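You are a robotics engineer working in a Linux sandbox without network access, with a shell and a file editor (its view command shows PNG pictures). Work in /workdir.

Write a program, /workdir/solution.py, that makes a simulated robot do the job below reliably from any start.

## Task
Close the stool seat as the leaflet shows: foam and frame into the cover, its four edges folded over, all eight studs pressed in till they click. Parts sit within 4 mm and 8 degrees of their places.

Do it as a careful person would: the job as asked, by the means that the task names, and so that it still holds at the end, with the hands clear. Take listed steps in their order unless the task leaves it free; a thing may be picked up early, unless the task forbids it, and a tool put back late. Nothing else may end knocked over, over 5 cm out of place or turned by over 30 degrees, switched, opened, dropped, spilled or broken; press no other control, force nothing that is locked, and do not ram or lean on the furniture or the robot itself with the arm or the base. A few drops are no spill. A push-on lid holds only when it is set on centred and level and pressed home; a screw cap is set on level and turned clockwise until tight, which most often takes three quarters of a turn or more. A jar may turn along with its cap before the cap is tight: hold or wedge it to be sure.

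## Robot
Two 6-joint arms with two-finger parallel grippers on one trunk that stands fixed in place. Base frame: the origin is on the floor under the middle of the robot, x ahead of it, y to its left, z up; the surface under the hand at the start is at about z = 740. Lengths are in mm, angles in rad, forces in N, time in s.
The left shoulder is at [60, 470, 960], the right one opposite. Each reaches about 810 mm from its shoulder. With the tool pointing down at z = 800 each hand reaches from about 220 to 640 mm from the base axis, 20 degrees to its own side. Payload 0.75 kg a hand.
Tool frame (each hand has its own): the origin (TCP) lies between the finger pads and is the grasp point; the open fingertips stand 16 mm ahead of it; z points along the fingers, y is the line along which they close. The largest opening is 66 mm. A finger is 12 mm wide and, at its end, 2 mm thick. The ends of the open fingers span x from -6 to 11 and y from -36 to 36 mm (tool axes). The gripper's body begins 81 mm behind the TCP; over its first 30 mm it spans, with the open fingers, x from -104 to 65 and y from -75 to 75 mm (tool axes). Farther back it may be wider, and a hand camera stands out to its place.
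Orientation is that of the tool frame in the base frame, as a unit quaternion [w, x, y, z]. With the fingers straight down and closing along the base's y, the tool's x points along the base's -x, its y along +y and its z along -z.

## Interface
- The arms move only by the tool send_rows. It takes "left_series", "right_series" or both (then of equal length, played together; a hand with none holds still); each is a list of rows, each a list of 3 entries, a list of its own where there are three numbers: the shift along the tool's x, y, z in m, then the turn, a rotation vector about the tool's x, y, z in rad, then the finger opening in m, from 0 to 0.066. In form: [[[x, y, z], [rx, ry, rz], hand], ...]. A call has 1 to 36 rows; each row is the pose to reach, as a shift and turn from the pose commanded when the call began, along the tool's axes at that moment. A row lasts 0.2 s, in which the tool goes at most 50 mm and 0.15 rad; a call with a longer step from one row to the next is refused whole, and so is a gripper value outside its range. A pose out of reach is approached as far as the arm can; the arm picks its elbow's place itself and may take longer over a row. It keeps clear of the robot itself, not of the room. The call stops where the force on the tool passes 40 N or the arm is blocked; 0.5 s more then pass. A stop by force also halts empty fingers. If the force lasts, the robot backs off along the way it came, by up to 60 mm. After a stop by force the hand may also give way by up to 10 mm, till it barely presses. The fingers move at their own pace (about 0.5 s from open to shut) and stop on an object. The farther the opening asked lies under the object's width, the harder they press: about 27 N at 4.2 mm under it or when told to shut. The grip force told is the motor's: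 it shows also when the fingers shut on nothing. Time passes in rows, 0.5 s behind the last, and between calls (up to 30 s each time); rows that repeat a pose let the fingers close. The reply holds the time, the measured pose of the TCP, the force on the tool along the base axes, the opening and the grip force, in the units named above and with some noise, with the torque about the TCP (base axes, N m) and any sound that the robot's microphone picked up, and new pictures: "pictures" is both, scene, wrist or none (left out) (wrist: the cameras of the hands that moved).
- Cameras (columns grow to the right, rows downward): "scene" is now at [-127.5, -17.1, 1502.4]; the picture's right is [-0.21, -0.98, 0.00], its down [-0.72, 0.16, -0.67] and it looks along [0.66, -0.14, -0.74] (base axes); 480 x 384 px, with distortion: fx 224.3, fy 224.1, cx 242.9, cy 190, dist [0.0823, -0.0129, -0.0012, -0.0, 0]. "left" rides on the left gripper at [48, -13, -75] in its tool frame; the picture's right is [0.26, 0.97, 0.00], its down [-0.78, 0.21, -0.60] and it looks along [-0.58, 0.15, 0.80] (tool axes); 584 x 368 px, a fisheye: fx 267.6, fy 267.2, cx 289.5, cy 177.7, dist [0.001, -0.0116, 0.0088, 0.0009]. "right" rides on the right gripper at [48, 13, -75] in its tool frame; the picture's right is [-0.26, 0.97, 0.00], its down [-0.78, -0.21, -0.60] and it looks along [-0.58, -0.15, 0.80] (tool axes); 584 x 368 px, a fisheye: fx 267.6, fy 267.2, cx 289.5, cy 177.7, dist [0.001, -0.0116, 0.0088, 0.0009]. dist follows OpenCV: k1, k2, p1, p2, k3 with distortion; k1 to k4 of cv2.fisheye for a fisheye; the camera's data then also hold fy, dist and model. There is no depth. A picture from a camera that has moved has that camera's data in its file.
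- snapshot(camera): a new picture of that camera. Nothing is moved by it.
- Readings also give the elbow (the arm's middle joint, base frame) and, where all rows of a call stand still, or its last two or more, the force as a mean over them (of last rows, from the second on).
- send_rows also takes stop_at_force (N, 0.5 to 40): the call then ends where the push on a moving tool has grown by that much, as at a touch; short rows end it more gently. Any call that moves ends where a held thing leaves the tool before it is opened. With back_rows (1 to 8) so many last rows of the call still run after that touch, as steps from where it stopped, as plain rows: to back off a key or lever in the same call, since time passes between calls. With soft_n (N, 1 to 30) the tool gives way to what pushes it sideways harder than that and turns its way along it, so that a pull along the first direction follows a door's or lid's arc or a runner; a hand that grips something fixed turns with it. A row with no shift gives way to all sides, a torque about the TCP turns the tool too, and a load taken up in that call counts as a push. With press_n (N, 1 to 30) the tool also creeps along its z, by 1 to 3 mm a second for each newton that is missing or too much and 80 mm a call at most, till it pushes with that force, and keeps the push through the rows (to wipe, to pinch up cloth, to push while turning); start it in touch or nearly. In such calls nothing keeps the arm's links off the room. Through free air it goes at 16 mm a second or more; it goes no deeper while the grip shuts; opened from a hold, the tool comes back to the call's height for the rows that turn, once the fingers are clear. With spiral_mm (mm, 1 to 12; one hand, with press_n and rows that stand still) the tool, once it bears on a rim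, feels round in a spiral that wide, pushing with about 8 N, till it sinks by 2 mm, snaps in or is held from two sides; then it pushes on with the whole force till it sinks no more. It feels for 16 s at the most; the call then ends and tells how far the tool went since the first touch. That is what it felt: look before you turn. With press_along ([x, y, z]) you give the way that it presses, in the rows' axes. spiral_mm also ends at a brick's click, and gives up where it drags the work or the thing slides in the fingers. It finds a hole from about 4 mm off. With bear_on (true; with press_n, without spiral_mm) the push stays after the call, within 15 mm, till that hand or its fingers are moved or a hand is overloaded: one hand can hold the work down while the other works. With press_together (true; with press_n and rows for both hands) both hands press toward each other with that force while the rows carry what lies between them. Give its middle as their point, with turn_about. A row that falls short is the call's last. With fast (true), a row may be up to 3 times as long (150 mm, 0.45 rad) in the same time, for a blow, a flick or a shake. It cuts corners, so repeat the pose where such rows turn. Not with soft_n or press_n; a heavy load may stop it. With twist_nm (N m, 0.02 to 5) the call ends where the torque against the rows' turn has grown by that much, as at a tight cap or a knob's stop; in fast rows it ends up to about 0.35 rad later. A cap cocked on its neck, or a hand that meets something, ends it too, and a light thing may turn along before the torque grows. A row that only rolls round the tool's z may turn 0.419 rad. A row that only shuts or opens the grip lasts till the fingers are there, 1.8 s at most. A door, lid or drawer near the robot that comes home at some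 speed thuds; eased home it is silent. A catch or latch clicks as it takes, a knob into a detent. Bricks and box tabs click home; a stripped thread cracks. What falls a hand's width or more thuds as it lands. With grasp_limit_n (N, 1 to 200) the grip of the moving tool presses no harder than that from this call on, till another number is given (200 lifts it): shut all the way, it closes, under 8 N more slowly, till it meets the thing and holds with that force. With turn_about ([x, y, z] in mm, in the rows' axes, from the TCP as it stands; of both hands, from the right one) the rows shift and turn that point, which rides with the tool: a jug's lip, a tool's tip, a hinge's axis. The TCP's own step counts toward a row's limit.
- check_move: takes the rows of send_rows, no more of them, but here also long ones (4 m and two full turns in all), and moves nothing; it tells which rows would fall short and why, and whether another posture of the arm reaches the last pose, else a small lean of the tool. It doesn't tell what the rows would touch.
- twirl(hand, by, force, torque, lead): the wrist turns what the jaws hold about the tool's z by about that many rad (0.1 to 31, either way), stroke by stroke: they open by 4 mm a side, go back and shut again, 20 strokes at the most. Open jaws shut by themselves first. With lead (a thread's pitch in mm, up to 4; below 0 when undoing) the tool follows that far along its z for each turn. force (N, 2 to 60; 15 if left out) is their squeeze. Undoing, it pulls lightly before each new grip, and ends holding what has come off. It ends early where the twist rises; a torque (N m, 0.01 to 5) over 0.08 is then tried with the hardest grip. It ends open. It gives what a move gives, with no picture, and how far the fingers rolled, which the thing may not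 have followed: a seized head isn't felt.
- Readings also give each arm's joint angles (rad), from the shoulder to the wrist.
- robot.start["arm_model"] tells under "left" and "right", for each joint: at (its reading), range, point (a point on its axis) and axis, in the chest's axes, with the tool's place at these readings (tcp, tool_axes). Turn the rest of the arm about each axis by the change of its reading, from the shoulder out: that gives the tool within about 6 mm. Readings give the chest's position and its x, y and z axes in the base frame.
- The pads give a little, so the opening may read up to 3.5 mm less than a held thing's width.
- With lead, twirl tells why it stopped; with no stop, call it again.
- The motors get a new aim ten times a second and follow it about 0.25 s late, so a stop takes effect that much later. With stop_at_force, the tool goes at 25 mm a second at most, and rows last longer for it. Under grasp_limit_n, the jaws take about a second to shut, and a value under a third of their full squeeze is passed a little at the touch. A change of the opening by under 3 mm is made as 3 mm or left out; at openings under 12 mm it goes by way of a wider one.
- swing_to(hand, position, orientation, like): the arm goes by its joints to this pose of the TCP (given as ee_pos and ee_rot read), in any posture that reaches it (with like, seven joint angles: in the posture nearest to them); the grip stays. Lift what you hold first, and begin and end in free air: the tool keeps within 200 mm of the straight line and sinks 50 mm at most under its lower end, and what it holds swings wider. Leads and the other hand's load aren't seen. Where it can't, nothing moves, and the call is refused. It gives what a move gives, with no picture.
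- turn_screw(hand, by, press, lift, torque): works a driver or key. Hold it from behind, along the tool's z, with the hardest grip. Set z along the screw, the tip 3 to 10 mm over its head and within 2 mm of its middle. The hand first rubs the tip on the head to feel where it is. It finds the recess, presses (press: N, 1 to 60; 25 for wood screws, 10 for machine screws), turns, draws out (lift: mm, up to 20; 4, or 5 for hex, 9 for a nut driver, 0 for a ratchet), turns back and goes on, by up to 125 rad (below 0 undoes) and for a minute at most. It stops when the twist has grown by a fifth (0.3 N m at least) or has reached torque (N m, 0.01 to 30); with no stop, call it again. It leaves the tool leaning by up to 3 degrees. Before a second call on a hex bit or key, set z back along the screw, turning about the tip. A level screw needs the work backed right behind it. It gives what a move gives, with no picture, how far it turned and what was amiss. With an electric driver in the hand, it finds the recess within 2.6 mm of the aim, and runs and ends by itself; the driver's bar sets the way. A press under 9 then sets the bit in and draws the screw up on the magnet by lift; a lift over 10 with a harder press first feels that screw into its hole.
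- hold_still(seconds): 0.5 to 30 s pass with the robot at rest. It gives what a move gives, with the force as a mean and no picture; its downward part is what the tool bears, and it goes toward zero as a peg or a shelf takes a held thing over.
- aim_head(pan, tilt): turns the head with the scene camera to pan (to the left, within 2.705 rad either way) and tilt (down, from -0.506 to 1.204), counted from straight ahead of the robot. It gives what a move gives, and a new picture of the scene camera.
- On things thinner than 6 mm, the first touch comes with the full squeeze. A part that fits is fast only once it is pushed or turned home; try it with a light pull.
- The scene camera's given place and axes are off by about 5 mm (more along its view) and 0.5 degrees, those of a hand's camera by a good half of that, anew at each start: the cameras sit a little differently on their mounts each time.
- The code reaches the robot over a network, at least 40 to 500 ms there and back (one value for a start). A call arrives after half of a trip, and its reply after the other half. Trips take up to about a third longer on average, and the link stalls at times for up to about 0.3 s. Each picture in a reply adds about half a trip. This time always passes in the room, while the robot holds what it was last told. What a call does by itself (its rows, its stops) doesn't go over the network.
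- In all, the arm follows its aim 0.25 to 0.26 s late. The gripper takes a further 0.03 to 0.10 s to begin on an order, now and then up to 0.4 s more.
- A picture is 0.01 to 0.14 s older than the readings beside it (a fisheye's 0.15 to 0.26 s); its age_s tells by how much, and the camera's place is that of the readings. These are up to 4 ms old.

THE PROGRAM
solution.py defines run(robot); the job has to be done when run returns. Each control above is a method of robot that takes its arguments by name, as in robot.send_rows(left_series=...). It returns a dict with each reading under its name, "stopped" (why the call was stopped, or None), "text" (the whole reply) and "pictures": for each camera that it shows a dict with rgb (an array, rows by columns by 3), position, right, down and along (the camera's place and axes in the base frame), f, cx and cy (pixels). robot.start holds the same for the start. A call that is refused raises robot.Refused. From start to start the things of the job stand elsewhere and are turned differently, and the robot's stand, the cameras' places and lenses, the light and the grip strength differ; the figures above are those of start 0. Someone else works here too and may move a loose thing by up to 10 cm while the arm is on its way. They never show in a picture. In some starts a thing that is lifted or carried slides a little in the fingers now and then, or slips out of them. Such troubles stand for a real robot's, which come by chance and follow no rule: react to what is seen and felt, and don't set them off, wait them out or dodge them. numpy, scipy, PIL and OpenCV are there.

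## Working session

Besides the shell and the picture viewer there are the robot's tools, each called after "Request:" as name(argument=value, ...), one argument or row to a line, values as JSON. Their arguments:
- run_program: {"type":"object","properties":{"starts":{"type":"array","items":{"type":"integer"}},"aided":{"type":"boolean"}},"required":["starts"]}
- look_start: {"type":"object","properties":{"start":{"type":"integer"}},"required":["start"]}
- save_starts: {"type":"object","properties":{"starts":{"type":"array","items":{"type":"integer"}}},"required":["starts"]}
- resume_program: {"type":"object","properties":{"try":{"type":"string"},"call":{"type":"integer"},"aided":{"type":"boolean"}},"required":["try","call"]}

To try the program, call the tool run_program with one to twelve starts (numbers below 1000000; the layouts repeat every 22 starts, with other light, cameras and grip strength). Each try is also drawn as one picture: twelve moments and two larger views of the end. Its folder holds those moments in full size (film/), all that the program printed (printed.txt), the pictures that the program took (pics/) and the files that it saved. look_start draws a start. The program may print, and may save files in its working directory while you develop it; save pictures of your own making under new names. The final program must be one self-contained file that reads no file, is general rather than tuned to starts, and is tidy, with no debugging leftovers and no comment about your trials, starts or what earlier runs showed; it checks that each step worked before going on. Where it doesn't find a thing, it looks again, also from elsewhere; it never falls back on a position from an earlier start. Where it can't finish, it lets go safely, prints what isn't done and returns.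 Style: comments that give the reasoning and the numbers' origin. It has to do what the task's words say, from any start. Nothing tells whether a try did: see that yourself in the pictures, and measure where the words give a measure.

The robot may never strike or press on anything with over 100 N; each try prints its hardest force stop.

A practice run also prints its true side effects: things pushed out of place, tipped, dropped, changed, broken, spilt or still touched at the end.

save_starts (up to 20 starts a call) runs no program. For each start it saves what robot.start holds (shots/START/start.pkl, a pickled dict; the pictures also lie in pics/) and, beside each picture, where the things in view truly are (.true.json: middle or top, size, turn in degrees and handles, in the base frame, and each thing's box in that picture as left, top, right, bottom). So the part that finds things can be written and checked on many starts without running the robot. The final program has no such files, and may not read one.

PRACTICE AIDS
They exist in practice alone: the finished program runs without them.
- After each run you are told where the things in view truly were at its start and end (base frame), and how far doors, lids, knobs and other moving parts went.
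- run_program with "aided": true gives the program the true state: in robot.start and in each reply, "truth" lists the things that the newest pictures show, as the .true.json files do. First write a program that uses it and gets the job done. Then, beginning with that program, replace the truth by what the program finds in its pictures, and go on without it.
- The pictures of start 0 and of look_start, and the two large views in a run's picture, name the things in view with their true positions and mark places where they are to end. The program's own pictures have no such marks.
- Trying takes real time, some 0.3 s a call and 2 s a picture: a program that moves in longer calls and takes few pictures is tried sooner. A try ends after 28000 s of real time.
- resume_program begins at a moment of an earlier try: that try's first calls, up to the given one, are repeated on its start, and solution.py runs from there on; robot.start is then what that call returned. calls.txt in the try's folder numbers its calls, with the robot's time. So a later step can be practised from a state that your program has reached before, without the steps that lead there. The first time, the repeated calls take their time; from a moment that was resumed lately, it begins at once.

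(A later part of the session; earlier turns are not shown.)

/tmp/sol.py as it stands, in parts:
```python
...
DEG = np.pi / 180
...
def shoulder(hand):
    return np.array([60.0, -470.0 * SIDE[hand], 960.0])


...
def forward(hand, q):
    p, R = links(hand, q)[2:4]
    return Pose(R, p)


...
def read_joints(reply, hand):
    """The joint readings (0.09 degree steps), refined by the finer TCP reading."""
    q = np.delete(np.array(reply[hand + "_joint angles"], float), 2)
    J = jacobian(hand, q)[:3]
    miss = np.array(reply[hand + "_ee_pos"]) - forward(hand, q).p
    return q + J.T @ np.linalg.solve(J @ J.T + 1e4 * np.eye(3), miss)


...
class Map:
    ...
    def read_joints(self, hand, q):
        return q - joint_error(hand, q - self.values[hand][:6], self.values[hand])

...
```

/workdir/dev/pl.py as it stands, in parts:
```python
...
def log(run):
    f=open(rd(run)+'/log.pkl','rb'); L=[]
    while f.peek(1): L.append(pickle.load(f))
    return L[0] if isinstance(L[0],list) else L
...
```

View /workdir/runs/082_start225/film.png

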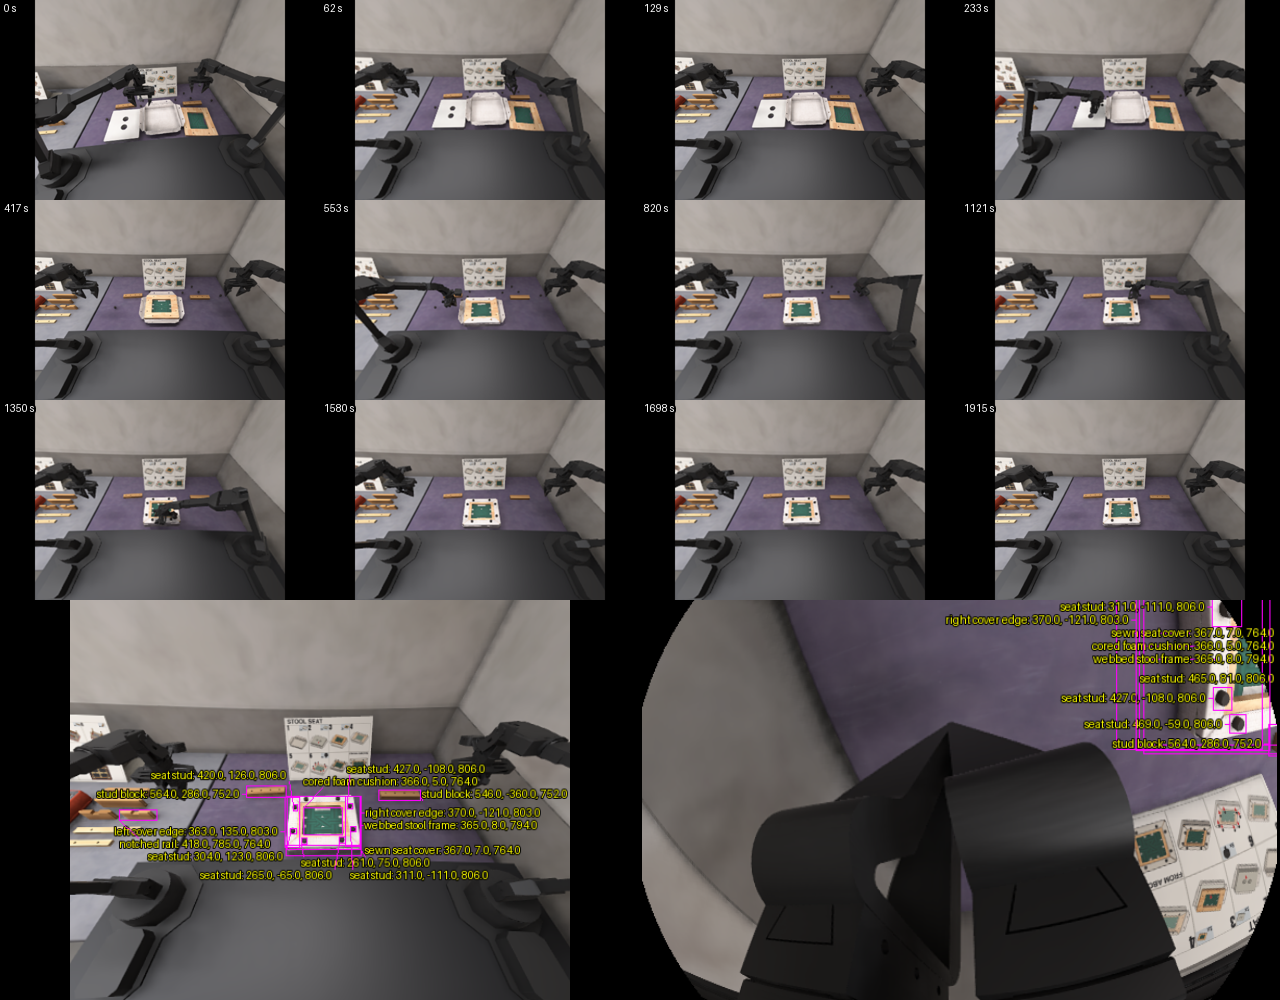

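```bash
cd /workdir && cat dev/pl.py; grep -l "stopped stopped\|passed its limit" runs/*/trace.txt | tail -8; for r in $(grep -l "passed its limit" runs/06[5-9]*/trace.txt runs/07*/trace.txt); do echo == $r; grep -n -B9 "passed its limit" $r | cut -c1-210 | head -24; done
```

```text
import sys; sys.path.insert(0,'/workdir/dev')
from runner import *
def rd(run): return sorted(glob.glob(f'/workdir/runs/{run}*'),key=len)[0]
def log(run):
    f=open(rd(run)+'/log.pkl','rb'); L=[]
    while f.peek(1): L.append(pickle.load(f))
    return L[0] if isinstance(L[0],list) else L
def ck(run,n):
    fs=[f for f in sorted(glob.glob(rd(run)+'/ck_[0-9]*.pkl')) if int(f[-8:-4])<=n]
    return restore(fs[-1],None)
def pics(L,c):
    if isinstance(L,str): L=log(L)
    out={}
    for e in L:
        for h,d in (e['reply'].get('pictures') or {}).items():
            p=Picture(h,d)
            if h!='scene':
                if h+'_finger_gap' not in e['reply']: continue
                p.q=read_joints(e['reply'],h); p.gap=e['reply'][h+'_finger_gap']
            p.n=e['n']; p.truth=e['reply'].get('truth'); p.tag=e.get('tag'); p.reply=e['reply']
            if c is not None:
                c.map.correct(p)
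                if h!='scene': c.arms[h].mask(p,4)
            out[p.n]=p
    return out
def at(c,L,n):
    "sets the arms' readings to those of call n"
    for a in c.arms.values():
        R=[e['reply'] for e in L if e['n']<=n and a.hand+'_ee_pos' in e['reply']]
        if R: a.take(R[-1])
def sheet(run,ns,out='/workdir/view/a.png',cols=3,k=1):
    ps=pics(run,None); ims=[]
    for n in ns:
        im=zoom(ps[n].rgb,k); cv2.putText(im,str(n),(3,14),0,.5,(255,255,0)); ims.append(im)
    save(out,tile(ims,cols))
def draw(pic,fit,k=2):
    im=zoom(pic.rgb,k); uv=pic.pixels(fit.points)
    dots(im,uv[fit.good],k,(0,255,0)); dots(im,uv[fit.seen&~fit.good],k,(255,0,0)); return im
if __name__=='__main__':
    sheet(sys.argv[1],[int(n) for n in sys.argv[4:]],cols=int(sys.argv[2]),k=float(sys.argv[3]))
runs/058_start18/trace.txt
runs/059_start18/trace.txt
runs/064_start48/trace.txt
runs/064_start50/trace.txt
runs/064_start51/trace.txt
runs/068_start83/trace.txt
runs/068_start90/trace.txt
runs/075_start215/trace.txt
== runs/068_start83/trace.txt
395- 671   push -> left at [467.92  63.09 831.58] F[ 1.9 -2.8 16.1]
396- 674   grip -> right 66 65.7 at [462.6   54.58 815.83] F[ 4.7  4.1 -4.7]
397- 675 draw_cover [367.   0. 740.]
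398- 675 checkpoint 0675
399- 675 press_stud 3
400- 676   clamp left (-44.4 -99.0 67.4 y-180.0 t150.0) 3
401- 677     grip -> left 66 66.0 at [324.52 440.74 994.38] F[ 3.2  1.1 -1.4]
402- 679     see_seated -> (464.4 -72.9 814.5 y88.7 t0.2)T(468 -65 807 t0)
403- 682     grip -> left 0 54.2 at [462.12 -56.56 791.69] F[-7.6  8.   4.1]
404: 694     !! heard None stopped stopped in row 2 (left hand): the force on the tool passed its limit at 40 N (the readings are from after the stop); the commanded pose is now the measured one press_stud/clam
405: 694   TROUBLE in clamp the left arm was stopped: stopped in row 2 (left hand): the force on the tool passed its limit at 40 N (the readings are from after the stop); the commanded pose is now the measured 
== runs/075_start215/trace.txt
361- 616   push -> left at [467.31  64.81 830.92] F[ 3.9 -1.  15.4]
362- 619   grip -> right 66 65.9 at [463.39  56.61 819.51] F[12.8 13.2 -3.5]
363- 620 draw_cover [367.   0. 740.]
364- 620 checkpoint 0620
365- 620 press_stud 3
366- 621   clamp left (-44.4 -99.0 67.4 y-180.0 t150.0) 3
367- 622     grip -> left 66 65.9 at [325.55 441.36 993.92] F[ 5.9 -0.2 -0.1]
368- 624     see_seated -> (466.6 -72.4 815.2 y89.3 t1.0)T(470 -64 807 t0)
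369- 627     grip -> left 0 53.1 at [463.19 -59.27 795.62] F[ 1.3 -0.3  5.7]
370: 638     !! heard None stopped stopped in row 2 (left hand): the force on the tool passed its limit at 40 N (the readings are from after the stop); the commanded pose is now the measured one press_stud/clam
371: 638   TROUBLE in clamp the left arm was stopped: stopped in row 2 (left hand): the force on the tool passed its limit at 40 N (the readings are from after the stop); the commanded pose is now the measured 
```

```bash
cd /workdir && cat > dev/t_heave.py <<'E'
from pl import *
import sys
for run in sys.argv[1:]:
    L=log(run); print('==',run)
    for i,e in enumerate(L):
        if e['call']=='send_rows' and e['tag'].endswith('clamp'):
            h=[k[:-7] for k in e['args'] if k.endswith('_series')][0]; r=e['reply']
            if r[h+'_finger_gap']<60 and e['args'][h+'_series'][-1][2]==0:
                q=read_joints(r,h); tool=forward(h,q); rad=np.linalg.norm(tool.p-shoulder(h))
                first=len(e['args'][h+'_series'])==3
                if first: q0=q; p0=tool.p; print()
                print(e['n'],h,'r%.0f'%rad,'dp',tool.p-p0,'dq',(q-q0)/DEG,'lag',(e['aims'][h]-q)/DEG,'F',np.array(r[h+'_force']),'%.0f'%np.linalg.norm(r[h+'_force']))
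E
cd dev && python3 t_heave.py 075_start215 068_start83 | cut -c1-200
```

```text
== 075_start215Traceback (most recent call last):
  File "/workdir/dev/t_heave.py", line 12, in <module>
    print(e['n'],h,'r%.0f'%rad,'dp',tool.p-p0,'dq',(q-q0)/DEG,'lag',(e['aims'][h]-q)/DEG,'F',np.array(r[h+'_force']),'%.0f'%np.linalg.norm(r[h+'_force']))
                                           ^^
NameError: name 'p0' is not defined
```

```bash
cd /workdir/dev && sed -i "s/first=len(e\['args'\]\[h+'_series'\])==3/first=L[i-1]['tag'].endswith('grip')/; s/if first: q0=q; p0=tool.p; print()/if first: q0=read_joints(L[i-1]['reply'],h); p0=forward(h,q0).p; print()/" t_heave.py && python3 t_heave.py 075_start215 068_start83 | cut -c1-200
```

```text
== 075_start215

543 right r583 dp [ 0.03 -0.16  0.39] dq [ 0.03 -0.12  0.18 -0.   -0.25  0.  ] lag [ 0.15 -0.46  0.15  0.17 -0.4  -0.08] F [ 4.6 10.4 -8.5] 14
544 right r583 dp [-0.09 -0.49  0.41] dq [ 0.03 -0.19  0.34  0.17 -0.38 -0.34] lag [ 0.15 -2.76 -0.01 -0.01 -0.27  0.26] F [ 6.7 12.9 -7.7] 16
545 right r583 dp [-0.17 -0.67  0.4 ] dq [ 0.05 -0.21  0.36 -0.   -0.36 -0.23] lag [ 0.13 -3.   -0.03  0.16 -0.29  0.15] F [  3.7   8.5 -10.2] 14
546 right r583 dp [-0.31 -0.84  0.64] dq [ 0.03 -0.26  0.39  0.12 -0.3  -0.34] lag [ 0.15 -3.21 -0.07  0.05 -0.35  0.26] F [  4.6   6.8 -12.3] 15
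547 right r582 dp [-0.5  -1.22  0.82] dq [ 0.01 -0.3   0.4   0.   -0.12 -0.34] lag [ 0.17 -3.42 -0.07  0.16 -0.52  0.26] F [  3.5   6.9 -12.9] 15
548 right r582 dp [-0.41 -1.02  0.93] dq [ 0.06 -0.32  0.42 -0.17 -0.29 -0.11] lag [ 0.12 -3.66 -0.09  0.34 -0.36  0.03] F [  8.2  12.8 -12.6] 20
549 right r582 dp [-0.49 -1.21  1.43] dq [ 0.1  -0.42  0.45 -0.52 -0.27  0.29] lag [ 0.08 -3.83 -0.13  0.68 -0.38 -0.37] F [  5.    9.2 -13.9] 17
550 right r582 dp [ 0.57 -1.04  3.94] dq [-0.05 -0.67  0.48 -0.12 -0.21  0.06] lag [ 0.23 -3.83 -0.15  0.28 -0.43 -0.14] F [  6.9  11.8 -12.7] 19

572 left r571 dp [-0.21  0.12 -0.09] dq [ 0.05  0.   -0.04 -0.28  0.09  0.23] lag [ 0.07 -0.49 -0.22  0.25  0.06 -0.3 ] F [ 2.9 -5.3 -8.9] 11
573 left r570 dp [-0.4   0.42 -0.  ] dq [ 0.06 -0.03 -0.04 -0.45  0.21  0.4 ] lag [ 0.06 -2.79 -0.22  0.42 -0.06 -0.47] F [ 0.6 -4.2 -9.9] 11
574 left r570 dp [-0.5   0.59  0.18] dq [ 0.05 -0.06 -0.03 -0.46  0.28  0.29] lag [ 0.07 -3.01 -0.24  0.42 -0.13 -0.36] F [  5.2 -10.6  -9.4] 15
575 left r570 dp [-0.6  0.7  0.4] dq [ 0.06 -0.11  0.01 -0.46  0.29  0.29] lag [ 0.06 -3.23 -0.27  0.43 -0.14 -0.36] F [  4.7  -8.1 -11.5] 15
576 left r569 dp [-1.19  1.31  0.21] dq [ 0.09 -0.19  0.19 -0.45  0.24  0.29] lag [ 0.03 -3.41 -0.46  0.42 -0.09 -0.36] F [  9.  -13.4 -12.3] 20
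577 left r569 dp [-0.89  1.3   0.6 ] dq [ 0.1  -0.23  0.18 -0.68  0.24  0.4 ] lag [ 0.02 -3.62 -0.44  0.65 -0.09 -0.47] F [  5.3  -6.3 -13.8] 16
578 left r569 dp [-0.79  0.89  2.39] dq [ 0.07 -0.42  0.18 -0.46  0.3   0.52] lag [ 0.05 -3.7  -0.45  0.42 -0.15 -0.59] F [  7.3 -12.  -12.7] 19
579 left r569 dp [-0.79  0.89  2.9 ] dq [ 0.07 -0.49  0.21 -0.46  0.3   0.63] lag [ 0.05 -3.89 -0.47  0.43 -0.15 -0.7 ] F [  5.   -7.4 -14.7] 17

600 right r676 dp [ 0.13 -0.26  0.58] dq [-0.   -0.25  0.43  0.05 -0.36 -0.11] lag [ 0.12 -0.41 -0.05  0.14 -0.2   0.03] F [18.9 16.9 -4.9] 26
601 right r676 dp [-0.08 -0.69  0.59] dq [ 0.02 -0.36  0.59 -0.11 -0.38  0.11] lag [ 0.1  -3.08 -0.2   0.3  -0.19 -0.19] F [-1.9 -1.5 -8.3] 9
602 right r675 dp [-0.29 -0.78  1.1 ] dq [ 0.03 -0.35  0.42 -0.24 -0.1   0.17] lag [ 0.09 -3.31 -0.03  0.43 -0.46 -0.25] F [12.4 11.9 -8.7] 19
603 right r675 dp [-0.19 -1.08  1.29] dq [ 0.03 -0.41  0.47 -0.35 -0.1   0.17] lag [ 0.09 -3.47 -0.09  0.54 -0.47 -0.25] F [-1.9 -0.9 -9.2] 9
604 right r675 dp [-0.09 -1.09  1.09] dq [ 0.01 -0.42  0.57 -0.23 -0.22  0.11] lag [ 0.11 -3.68 -0.19  0.42 -0.34 -0.19] F [10.3 11.5 -9.6] 18
605 right r675 dp [-0.11 -1.09  1.41] dq [ 0.01 -0.47  0.6  -0.24 -0.23  0.11] lag [ 0.11 -3.85 -0.22  0.44 -0.34 -0.19] F [  7.9   7.  -10. ] 15
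606 right r675 dp [-0.29 -0.79  2.  ] dq [ 0.06 -0.52  0.58 -0.34 -0.22  0.17] lag [ 0.06 -4.02 -0.2   0.54 -0.35 -0.25] F [  0.5  -0.4 -10.4] 10
607 right r675 dp [-0.2  -0.81  1.9 ] dq [ 0.06 -0.63  0.86 -0.23 -0.52  0.  ] lag [ 0.06 -4.14 -0.47  0.42 -0.04 -0.08] F [19.7 19.  -9.7] 29
608 right r675 dp [-0.69 -0.71  2.8 ] dq [ 0.11 -0.73  0.87 -0.34 -0.4   0.  ] lag [ 0.01 -4.25 -0.48  0.53 -0.17 -0.08] F [ -2.3  -0.7 -13. ] 13

628 left r670 dp [-0.23 -0.06 -0.08] dq [ 0.01  0.02 -0.04  0.01  0.06  0.  ] lag [ 0.02 -0.43 -0.36 -0.02  0.2   0.02] F [ 6.7 -7.9 -8.4] 13
629 left r670 dp [-0.34  0.23  0.03] dq [ 0.06 -0.05  0.04 -0.24  0.07  0.17] lag [-0.03 -3.11 -0.44  0.23  0.19 -0.15] F [ 1.7 -2.1 -8.7] 9
630 left r669 dp [-0.34  0.72  0.12] dq [ 0.06 -0.06 -0.01 -0.41  0.25  0.4 ] lag [-0.03 -3.32 -0.38  0.4   0.01 -0.38] F [  2.7  -2.8 -10.3] 11
631 left r668 dp [-0.7   1.26  0.61] dq [ 0.04 -0.16  0.06 -0.43  0.43  0.4 ] lag [-0.01 -3.44 -0.46  0.42 -0.17 -0.38] F [ 8.6 -9.  -9.3] 16
632 left r669 dp [-0.69  1.16  0.9 ] dq [ 0.05 -0.19  0.06 -0.42  0.43  0.4 ] lag [-0.02 -3.64 -0.45  0.41 -0.17 -0.38] F [  5.9  -6.6 -10.1] 13
633 left r668 dp [-0.78  1.26  1.09] dq [ 0.07 -0.24  0.1  -0.53  0.44  0.29] lag [-0.04 -3.81 -0.49  0.52 -0.18 -0.26] F [ 12.6 -13.3 -11.9] 22
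634 left r668 dp [-1.03  1.01  1.02] dq [ 0.06 -0.3   0.29 -0.3   0.26  0.17] lag [-0.03 -3.97 -0.68  0.29 -0.   -0.15] F [ 15.7 -17.1  -9.9] 25
635 left r668 dp [-1.04  1.12  1.02] dq [ 0.06 -0.35  0.39 -0.3   0.19  0.17] lag [-0.03 -4.13 -0.79  0.29  0.07 -0.15] F [ 21.3 -22.1 -11.4] 33
636 left r668 dp [-1.13  1.02  1.22] dq [ 0.07 -0.37  0.39 -0.3   0.2   0.17] lag [-0.04 -4.34 -0.78  0.29  0.06 -0.15] F [ 16.2 -17.2 -11.9] 26
637 left r668 dp [-1.21  0.99  1.5 ] dq [ 0.07 -0.4   0.4  -0.3   0.22  0.17] lag [-0.04 -4.52 -0.79  0.29  0.04 -0.15] F [ 10.7 -11.1 -14.3] 21
638 left r668 dp [-0.71  1.49  1.8 ] dq [-0.05 -0.49  0.59 -0.01  0.12 -0.11] lag [ 0.08 -4.65 -0.98  0.    0.14  0.14] F [ 0.3 -0.4  0.1] 1

650 left r666 dp [-0.67  0.88 -0.3 ] dq [ 0.03 -0.2   0.4  -0.17 -0.07  0.06] lag [-0.07 -0.24 -0.91 -0.06  0.34  0.61] F [ 15.9 -19.1  -7.2] 26
651 left r665 dp [-0.57  1.88  0.19] dq [ 0.02 -0.23  0.26 -0.51  0.32  0.29] lag [-0.06 -2.95 -0.77  0.28 -0.05  0.38] F [ 10.6 -12.4  -6. ] 17
652 left r665 dp [-0.48  1.79  0.28] dq [ 0.04 -0.28  0.34 -0.56  0.2   0.17] lag [-0.07 -3.13 -0.85  0.33  0.07  0.5 ] F [  2.7  -4.3 -10.1] 11
653 left r665 dp [-0.37  1.98  0.48] dq [ 0.05 -0.32  0.36 -0.68  0.21  0.17] lag [-0.08 -3.31 -0.87  0.45  0.06  0.5 ] F [ 11.2 -12.6 -10.1] 20
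654 left r665 dp [-0.09  2.09  1.1 ] dq [ 0.01 -0.27  0.13 -0.69  0.47  0.17] lag [-0.04 -3.58 -0.64  0.46 -0.2   0.5 ] F [ -4.8   4.1 -11.1] 13
655 left r665 dp [0.03 2.6  1.6 ] dq [-0.01 -0.39  0.25 -0.78  0.49  0.06] lag [-0.03 -3.68 -0.76  0.55 -0.22  0.61] F [ 12.2 -13.9 -10.7] 21
656 left r665 dp [0.33 2.6  0.69] dq [-0.03 -0.42  0.52 -0.67  0.08  0.  ] lag [-0.01 -3.88 -1.03  0.44  0.19  0.67] F [  6.6  -6.9 -12.2] 15
657 left r665 dp [0.43 2.69 2.09] dq [-0.04 -0.43  0.24 -0.78  0.48  0.  ] lag [ 0.   -4.09 -0.75  0.56 -0.22  0.67] F [  0.5  -1.4 -13.2] 13
658 left r665 dp [0.61 2.62 2.72] dq [-0.04 -0.45  0.14 -0.85  0.57  0.06] lag [ 0.   -4.29 -0.65  0.62 -0.31  0.61] F [ -1.7   1.4 -12.2] 12
== 068_start83

590 right r585 dp [ 0.1  -0.03  0.32] dq [ 0.05 -0.08  0.09 -0.22 -0.18  0.17] lag [ 0.13 -0.27 -0.09 -0.09 -0.18  0.39] F [ 6.1 11.8 -6.5] 15
591 right r584 dp [-0.1  -0.34  0.42] dq [ 0.12 -0.14  0.13 -0.73 -0.19  0.57] lag [ 0.06 -2.57 -0.13  0.42 -0.18 -0.01] F [ 1.7  4.8 -8.9] 10
592 right r584 dp [-0.38 -0.81  0.52] dq [ 0.12 -0.24  0.31 -0.62 -0.27  0.4 ] lag [ 0.06 -2.73 -0.31  0.31 -0.09  0.17] F [ 5.2  8.1 -7.2] 12
593 right r584 dp [-0.3  -1.02  0.81] dq [ 0.01 -0.28  0.37  0.   -0.19 -0.23] lag [ 0.17 -2.95 -0.37 -0.31 -0.18  0.8 ] F [  3.5   7.1 -11.1] 14
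594 right r583 dp [-0.48 -1.19  0.98] dq [ 0.04 -0.33  0.4  -0.22 -0.16  0.  ] lag [ 0.14 -3.16 -0.4  -0.09 -0.21  0.57] F [  5.2   9.5 -10.6] 15
595 right r583 dp [-0.49 -1.2   1.5 ] dq [ 0.08 -0.41  0.41 -0.51 -0.16  0.29] lag [ 0.1  -3.35 -0.41  0.2  -0.2   0.28] F [  3.3   6.  -10.2] 12
596 right r583 dp [-0.68 -1.42  1.82] dq [ 0.07 -0.46  0.42 -0.51 -0.04  0.29] lag [ 0.11 -3.55 -0.42  0.2  -0.32  0.28] F [  2.5   5.1 -12.4] 14
597 right r583 dp [-0.68 -0.92  3.29] dq [ 0.14 -0.61  0.37 -0.9  -0.05  0.92] lag [ 0.04 -3.66 -0.37  0.59 -0.31 -0.35] F [  9.   13.1 -13.3] 21

618 left r572 dp [-0.21 -0.   -0.1 ] dq [ 0.04  0.    0.   -0.12 -0.    0.  ] lag [ 0.12 -0.39  0.05  0.03 -0.06  0.01] F [  6.1 -12.8  -8.3] 16
619 left r572 dp [-0.41  0.3  -0.09] dq [ 0.03 -0.08  0.19  0.11 -0.17 -0.29] lag [ 0.13 -2.65 -0.14 -0.2   0.11  0.3 ] F [  8.1 -14.8  -7.9] 19
620 left r572 dp [-0.5  0.4 -0. ] dq [ 0.07 -0.13  0.28  0.   -0.29 -0.29] lag [ 0.09 -2.86 -0.22 -0.09  0.22  0.3 ] F [  5.6  -8.7 -10.3] 15
621 left r571 dp [-0.87  0.69 -0.1 ] dq [ 0.12 -0.16  0.32 -0.22 -0.26 -0.11] lag [ 0.04 -3.09 -0.27  0.13  0.19  0.13] F [  4.9  -9.4 -11.7] 16
622 left r571 dp [-1.18  1.11 -0.11] dq [ 0.13 -0.2   0.38 -0.27 -0.17 -0.23] lag [ 0.03 -3.3  -0.32  0.18  0.1   0.24] F [  6.1 -12.5 -11.4] 18
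623 left r570 dp [-1.29  1.61  0.2 ] dq [ 0.11 -0.28  0.4  -0.39  0.   -0.23] lag [ 0.05 -3.49 -0.34  0.3  -0.07  0.24] F [  5.   -8.4 -14.2] 17
624 left r570 dp [-1.3   1.83  0.63] dq [ 0.1  -0.34  0.4  -0.51  0.11 -0.11] lag [ 0.06 -3.68 -0.35  0.42 -0.17  0.13] F [  5.6 -10.6 -13.8] 18
625 left r570 dp [-1.19  1.72  2.11] dq [ 0.12 -0.57  0.55 -0.5  -0.06  0.  ] lag [ 0.04 -3.72 -0.5   0.41 -0.01  0.01] F [  8.6 -14.  -12.9] 21
626 left r570 dp [-1.38  1.    4.4 ] dq [ 0.12 -0.81  0.58 -0.22 -0.04  0.17] lag [ 0.04 -3.74 -0.53  0.13 -0.02 -0.16] F [  8.2 -12.9 -14. ] 21

648 right r676 dp [-0.03  0.01  0.4 ] dq [ 0.01 -0.18  0.33  0.1  -0.31  0.  ] lag [ 0.22 -0.43 -0.19  0.03 -0.14  0.13] F [17.4 16.  -5.7] 24
649 right r675 dp [-0.21 -0.39  0.41] dq [ 0.05 -0.26  0.42 -0.19 -0.29  0.29] lag [ 0.18 -3.11 -0.27  0.31 -0.16 -0.16] F [-2.1 -2.1 -7.8] 8
650 right r675 dp [-1.01  0.21  0.61] dq [ 0.11 -0.27  0.41 -0.07 -0.24  0.17] lag [ 0.12 -3.33 -0.27  0.2  -0.22 -0.04] F [15.5 15.2 -6.4] 23
651 right r675 dp [-0.99  0.12  0.71] dq [ 0.11 -0.35  0.57 -0.01 -0.37  0.06] lag [ 0.12 -3.47 -0.43  0.13 -0.08  0.07] F [10.3 11.4 -9.8] 18
652 right r675 dp [-1.13  0.08  1.11] dq [ 0.11 -0.4   0.59 -0.01 -0.33  0.06] lag [ 0.12 -3.64 -0.45  0.13 -0.13  0.07] F [  7.4   7.8 -10. ] 15
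653 right r675 dp [-1.31 -0.1   1.7 ] dq [ 0.12 -0.56  0.8  -0.01 -0.41  0.06] lag [ 0.11 -3.7  -0.66  0.14 -0.04  0.07] F [  9.2   8.9 -10.7] 17
654 right r675 dp [-1.41 -0.1   2.1 ] dq [ 0.15 -0.58  0.73 -0.17 -0.3   0.17] lag [ 0.08 -3.9  -0.58  0.3  -0.15 -0.04] F [18.6 16.6 -9.8] 27
655 right r675 dp [-1.41 -0.02  2.22] dq [ 0.18 -0.64  0.81 -0.29 -0.42  0.17] lag [ 0.05 -4.06 -0.66  0.41 -0.03 -0.04] F [ 18.2  19.  -11. ] 29
656 right r675 dp [-1.32 -0.03  2.63] dq [ 0.19 -0.73  0.93 -0.29 -0.53  0.17] lag [ 0.04 -4.19 -0.78  0.41  0.08 -0.04] F [  4.8   5.6 -10.9] 13

683 left r668 dp [-0.23  0.02 -0.19] dq [-0.04 -0.09  0.27  0.28 -0.2  -0.23] lag [-0.08 -0.57 -0.46 -0.06  0.05 -0.02] F [ 18.3 -19.8  -6. ] 28
684 left r668 dp [-0.21  0.1  -0.21] dq [-0.04 -0.14  0.38  0.28 -0.3  -0.29] lag [-0.08 -3.28 -0.57 -0.07  0.15  0.04] F [ 16.7 -18.2  -6.8] 26
685 left r668 dp [-0.21  0.1   0.  ] dq [-0.01 -0.17  0.39  0.17 -0.3  -0.23] lag [-0.1  -3.46 -0.58  0.04  0.15 -0.02] F [ 4.2 -4.7 -8.8] 11
686 left r668 dp [-0.17  0.37  0.27] dq [ 0.   -0.23  0.41  0.   -0.25 -0.23] lag [-0.12 -3.63 -0.6   0.21  0.1  -0.02] F [ 18.1 -19.   -9. ] 28
687 left r668 dp [-0.2   0.4   0.48] dq [-0.   -0.23  0.37  0.   -0.17 -0.23] lag [-0.12 -3.85 -0.56  0.21  0.03 -0.02] F [ -2.    0.  -11.4] 12
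688 left r667 dp [-0.35  1.03  1.07] dq [-0.02 -0.31  0.35 -0.12  0.08 -0.23] lag [-0.1  -3.99 -0.54  0.34 -0.23 -0.02] F [ -2.6   2.3 -11.5] 12
689 left r667 dp [-0.3  1.2  1.8] dq [-0.01 -0.41  0.4  -0.23  0.12 -0.29] lag [-0.11 -4.11 -0.59  0.44 -0.27  0.04] F [ 16.5 -17.4 -11.4] 27
690 left r667 dp [-0.28  1.27  1.98] dq [-0.01 -0.43  0.41 -0.23  0.14 -0.4 ] lag [-0.11 -4.3  -0.6   0.45 -0.29  0.15] F [ 14.3 -15.  -12. ] 24
691 left r667 dp [-0.08  1.27  1.69] dq [-0.01 -0.5   0.62 -0.24 -0.13 -0.52] lag [-0.11 -4.46 -0.8   0.45 -0.02  0.27] F [ 23.9 -23.5 -11.6] 35
692 left r667 dp [-0.06  1.25  1.77] dq [-0.   -0.56  0.72 -0.23 -0.23 -0.52] lag [-0.12 -4.63 -0.91  0.45  0.08  0.27] F [ 18.3 -19.7 -13.9] 30
693 left r667 dp [-0.09  1.28  2.29] dq [-0.01 -0.59  0.7  -0.23 -0.15 -0.63] lag [-0.11 -4.81 -0.88  0.45  0.    0.38] F [ 10.2 -10.7 -15.3] 21
694 left r667 dp [-0.08  1.05  2.16] dq [-0.05 -0.66  0.92  0.05 -0.42 -0.8 ] lag [-0.07 -4.96 -1.1   0.16  0.27  0.55] F [-1.6  1.9 -0.5] 3

708 left r669 dp [-0.18 -0.17 -0.02] dq [ 0.03 -0.02  0.05 -0.02 -0.06  0.  ] lag [ 0.06 -0.47 -0.59 -0.17  0.42  0.51] F [ 16.5 -18.6  -8.1] 26
709 left r668 dp [-0.38  0.27  0.4 ] dq [ 0.11 -0.19  0.23 -0.41 -0.08  0.  ] lag [-0.02 -3.06 -0.76  0.22  0.44  0.51] F [ 19.7 -20.9  -8.8] 30
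710 left r668 dp [-0.39  0.59  0.4 ] dq [ 0.17 -0.21  0.19 -0.75  0.01  0.17] lag [-0.08 -3.26 -0.73  0.55  0.35  0.34] F [ 1.1 -3.  -9.7] 10
711 left r667 dp [-0.28  1.57  0.91] dq [ 0.15 -0.28  0.13 -1.05  0.33  0.46] lag [-0.06 -3.41 -0.67  0.85  0.04  0.05] F [ 11.8 -11.1 -10.5] 19
712 left r667 dp [-0.3   1.59  1.1 ] dq [ 0.15 -0.32  0.19 -1.04  0.29  0.4 ] lag [-0.06 -3.58 -0.73  0.84  0.07  0.11] F [ 11.2 -11.7 -11.2] 20
713 left r667 dp [-0.41  1.7   0.71] dq [ 0.09 -0.37  0.41 -0.75  0.11  0.17] lag [-0.01 -3.76 -0.95  0.56  0.25  0.34] F [ 21.7 -23.  -11. ] 33
714 left r667 dp [-0.49  1.98  0.69] dq [ 0.1  -0.52  0.71 -0.75 -0.09  0.17] lag [-0.01 -3.83 -1.25  0.56  0.45  0.34] F [ 24.1 -24.6 -11. ] 36
715 left r667 dp [-0.38  1.97  0.99] dq [ 0.09 -0.54  0.71 -0.75 -0.09  0.17] lag [ 0.   -4.03 -1.24  0.56  0.45  0.34] F [  2.5  -2.5 -13.8] 14
716 left r667 dp [-0.7   1.9   1.51] dq [ 0.11 -0.59  0.71 -0.75  0.    0.06] lag [-0.02 -4.2  -1.25  0.56  0.36  0.45] F [ 20.1 -20.7 -12.2] 31
717 left r667 dp [-0.7   1.79  1.8 ] dq [ 0.11 -0.62  0.7  -0.75  0.01  0.  ] lag [-0.02 -4.39 -1.24  0.55  0.36  0.51] F [  6.7  -8.9 -14.2] 18
718 left r666 dp [-0.72  2.02  2.13] dq [ 0.11 -0.66  0.7  -0.81  0.09  0.  ] lag [-0.02 -4.57 -1.24  0.61  0.27  0.51] F [ 11.4 -10.8 -13.7] 21
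719 left r666 dp [-0.62  2.09  2.72] dq [ 0.1  -0.73  0.73 -0.83  0.11  0.  ] lag [-0.01 -4.72 -1.26  0.63  0.25  0.51] F [ 20.4 -22.2 -13.8] 33
```

```bash
cd /workdir/dev && cat > t_off.py <<'E'
from pl import *
import re
out=[]
for d in sorted(glob.glob('/workdir/runs/06[4-8]_*')+glob.glob('/workdir/runs/07[15]_*')):
    try: L=log(d.split('/')[-1])
    except Exception as e: continue
    rows=[]; hand=None
    for e in L:
        T={t['name']:t for t in (e['reply'].get('truth') or []) if isinstance(t,dict) and 'name' in t}
        if e['tag'].endswith('take_part') and hand is None and e['call']=='send_rows': hand=[k[:-7] for k in e['args'] if k.endswith('_series')][0]
        if 'sewn seat cover' in T and 'cored foam cushion' in T:
            c,f=(np.array(T[n]['centre']) for n in ('sewn seat cover','cored foam cushion'))
            if np.abs(c-f).max()<8: rows.append((e['n'],e['tag'],f-c))
    if not rows: continue
    fold=[r for r in rows if r[1].startswith('fold')]
    pre=[r[2] for r in rows if r[1].startswith('put_in')]
    print(d.split('/')[-1],hand,'first',pre[0][:2] if pre else None,'placed',np.mean(pre[1:],0)[:2] if len(pre)>1 else None,'end',np.mean([r[2] for r in rows[-15:]],0)[:2]); out.append(np.mean([r[2] for r in rows[-15:]],0)[:2])
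out=np.array(out); print(out.mean(0),out.std(0),np.sort(np.linalg.norm(out,axis=1))[-6:])
E
timeout 560 python3 t_off.py | cut -c1-150
```

```text
064_start45 left first [1. 0.] placed [1.21 0.  ] end [ 0.8 -1. ]
064_start46 left first [2. 0.] placed [2. 0.] end [1. 0.]
064_start47 left first [-1. -1.] placed [-0.93 -1.05] end [-1. -2.]
064_start48 left first [1. 0.] placed [0.79 0.2 ] end [ 0. -1.]
064_start49 left first [1. 0.] placed [ 1.   -0.06] end [1. 0.]
064_start50 left first [ 1. -2.] placed [ 1.   -1.05] end [-1.8 -1. ]
064_start51 left first [-2. -1.] placed [ 0.29 -0.12] end [1. 1.]
064_start52 left first [ 0. -2.] placed [ 0.21 -1.59] end [1. 0.]
064_start53 left first [ 1. -3.] placed [ 1.95 -2.05] end [ 1.8  -1.87]
065_start54 left first [1. 1.] placed [1.12 0.02] end [1.   0.87]
065_start55 left first [ 1. -4.] placed [ 0.24 -1.97] end [ 2. -2.]
065_start56 left first [1. 0.] placed [0.97 0.08] end [ 1. -1.]
065_start57 left first [2. 2.] placed [1.43 1.98] end [2. 2.]
065_start58 left first [ 1. -1.] placed [ 1.   -0.06] end [ 1. -1.]
065_start59 left first [ 2. -2.] placed [ 1.03 -1.09] end [ 2. -1.]
065_start60 left first [-1. -3.] placed [-1.   -1.98] end [-1.  -1.6]
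065_start61 left first [1. 0.] placed [1. 0.] end [1.27 0.  ]
065_start62 left first [0. 0.] placed [0.96 1.  ] end [1.   0.67]
065_start63 left first [ 1. -1.] placed [ 0.97 -1.  ] end [ 0. -1.]
065_start66 left first [ 0. -1.] placed [ 0.97 -0.14] end [ 1.  -0.6]
065_start67 left first [1. 1.] placed [0.94 1.06] end [0.93 1.  ]
066_start67 None first None placed None end [-1.  0.]
067_start68 left first [1. 2.] placed [1.92 1.08] end [1.13 2.  ]
067_start69 left first [-1. -2.] placed [-0.9  -2.12] end [ 1.8 -2. ]
067_start70 left first [ 1. -1.] placed [ 1.97 -1.97] end [ 2. -2.]
067_start71 left first [1. 0.] placed [ 1.   -0.11] end [ 1. -1.]
067_start72 left first [2. 0.] placed [ 2.   -1.05] end [ 1. -1.]
067_start73 left first [2. 0.] placed [2.03 0.  ] end [2. 0.]
067_start74 left first [1. 0.] placed [1. 0.] end [2. 0.]
067_start75 left first [1. 1.] placed [0.14 1.  ] end [2. 1.]
067_start76 left first [1. 1.] placed [1.   1.98] end [1.  0.4]
067_start77 left first [ 1. -2.] placed [ 1. -2.] end [ 1.   -1.73]
067_start78 right first [ 3. -2.] placed [ 2.12 -1.95] end [ 1. -2.]
067_start79 left first [-1.  3.] placed [-1.04  2.06] end [0. 2.]
068_start80 left first [ 1. -2.] placed [ 1. -2.] end [ 0. -2.]
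068_start81 left first [-1.  1.] placed [ 0.06 -1.11] end [ 0. -1.]
068_start82 left first [0. 0.] placed [ 0.98 -0.98] end [1. 1.]
068_start83 left first [-1.  0.] placed [-0.94  0.  ] end [0.73 1.  ]
068_start84 left first [ 0. -2.] placed [ 0. -2.] end [ 1. -2.]
068_start85 left first [1. 0.] placed [1.09 0.  ] end [ 0.  -0.4]
068_start88 left first [2. 1.] placed [1.91 1.09] end [0. 1.]
068_start89 left first [2. 0.] placed [1.12 0.  ] end [ 1. -2.]
068_start90 left first [0. 0.] placed [0. 0.] end [0. 0.]
068_start91 left first [ 1. -2.] placed [ 1. -2.] end [ 1. -1.]
068_start92 left first [2. 0.] placed [ 1.98 -0.93] end [ 1.  -1.6]
068_start93 left first [ 1. -1.] placed [ 1.1  -0.98] end [ 1.   -1.27]
071_start21 left first [1. 0.] placed [1. 0.] end [2. 0.]
071_start43 left first [ 2. -1.] placed [ 1.07 -1.  ] end [ 2. -1.]
071_start65 left first [2. 0.] placed [1.07 0.  ] end [ 2. -1.]
075_start215 left first [ 1. -1.] placed [ 1.   -1.84] end [ 1.   -1.67]
[ 0.89 -0.52] [0.88 1.16] [2.3  2.59 2.69 2.83 2.83 2.83]
```

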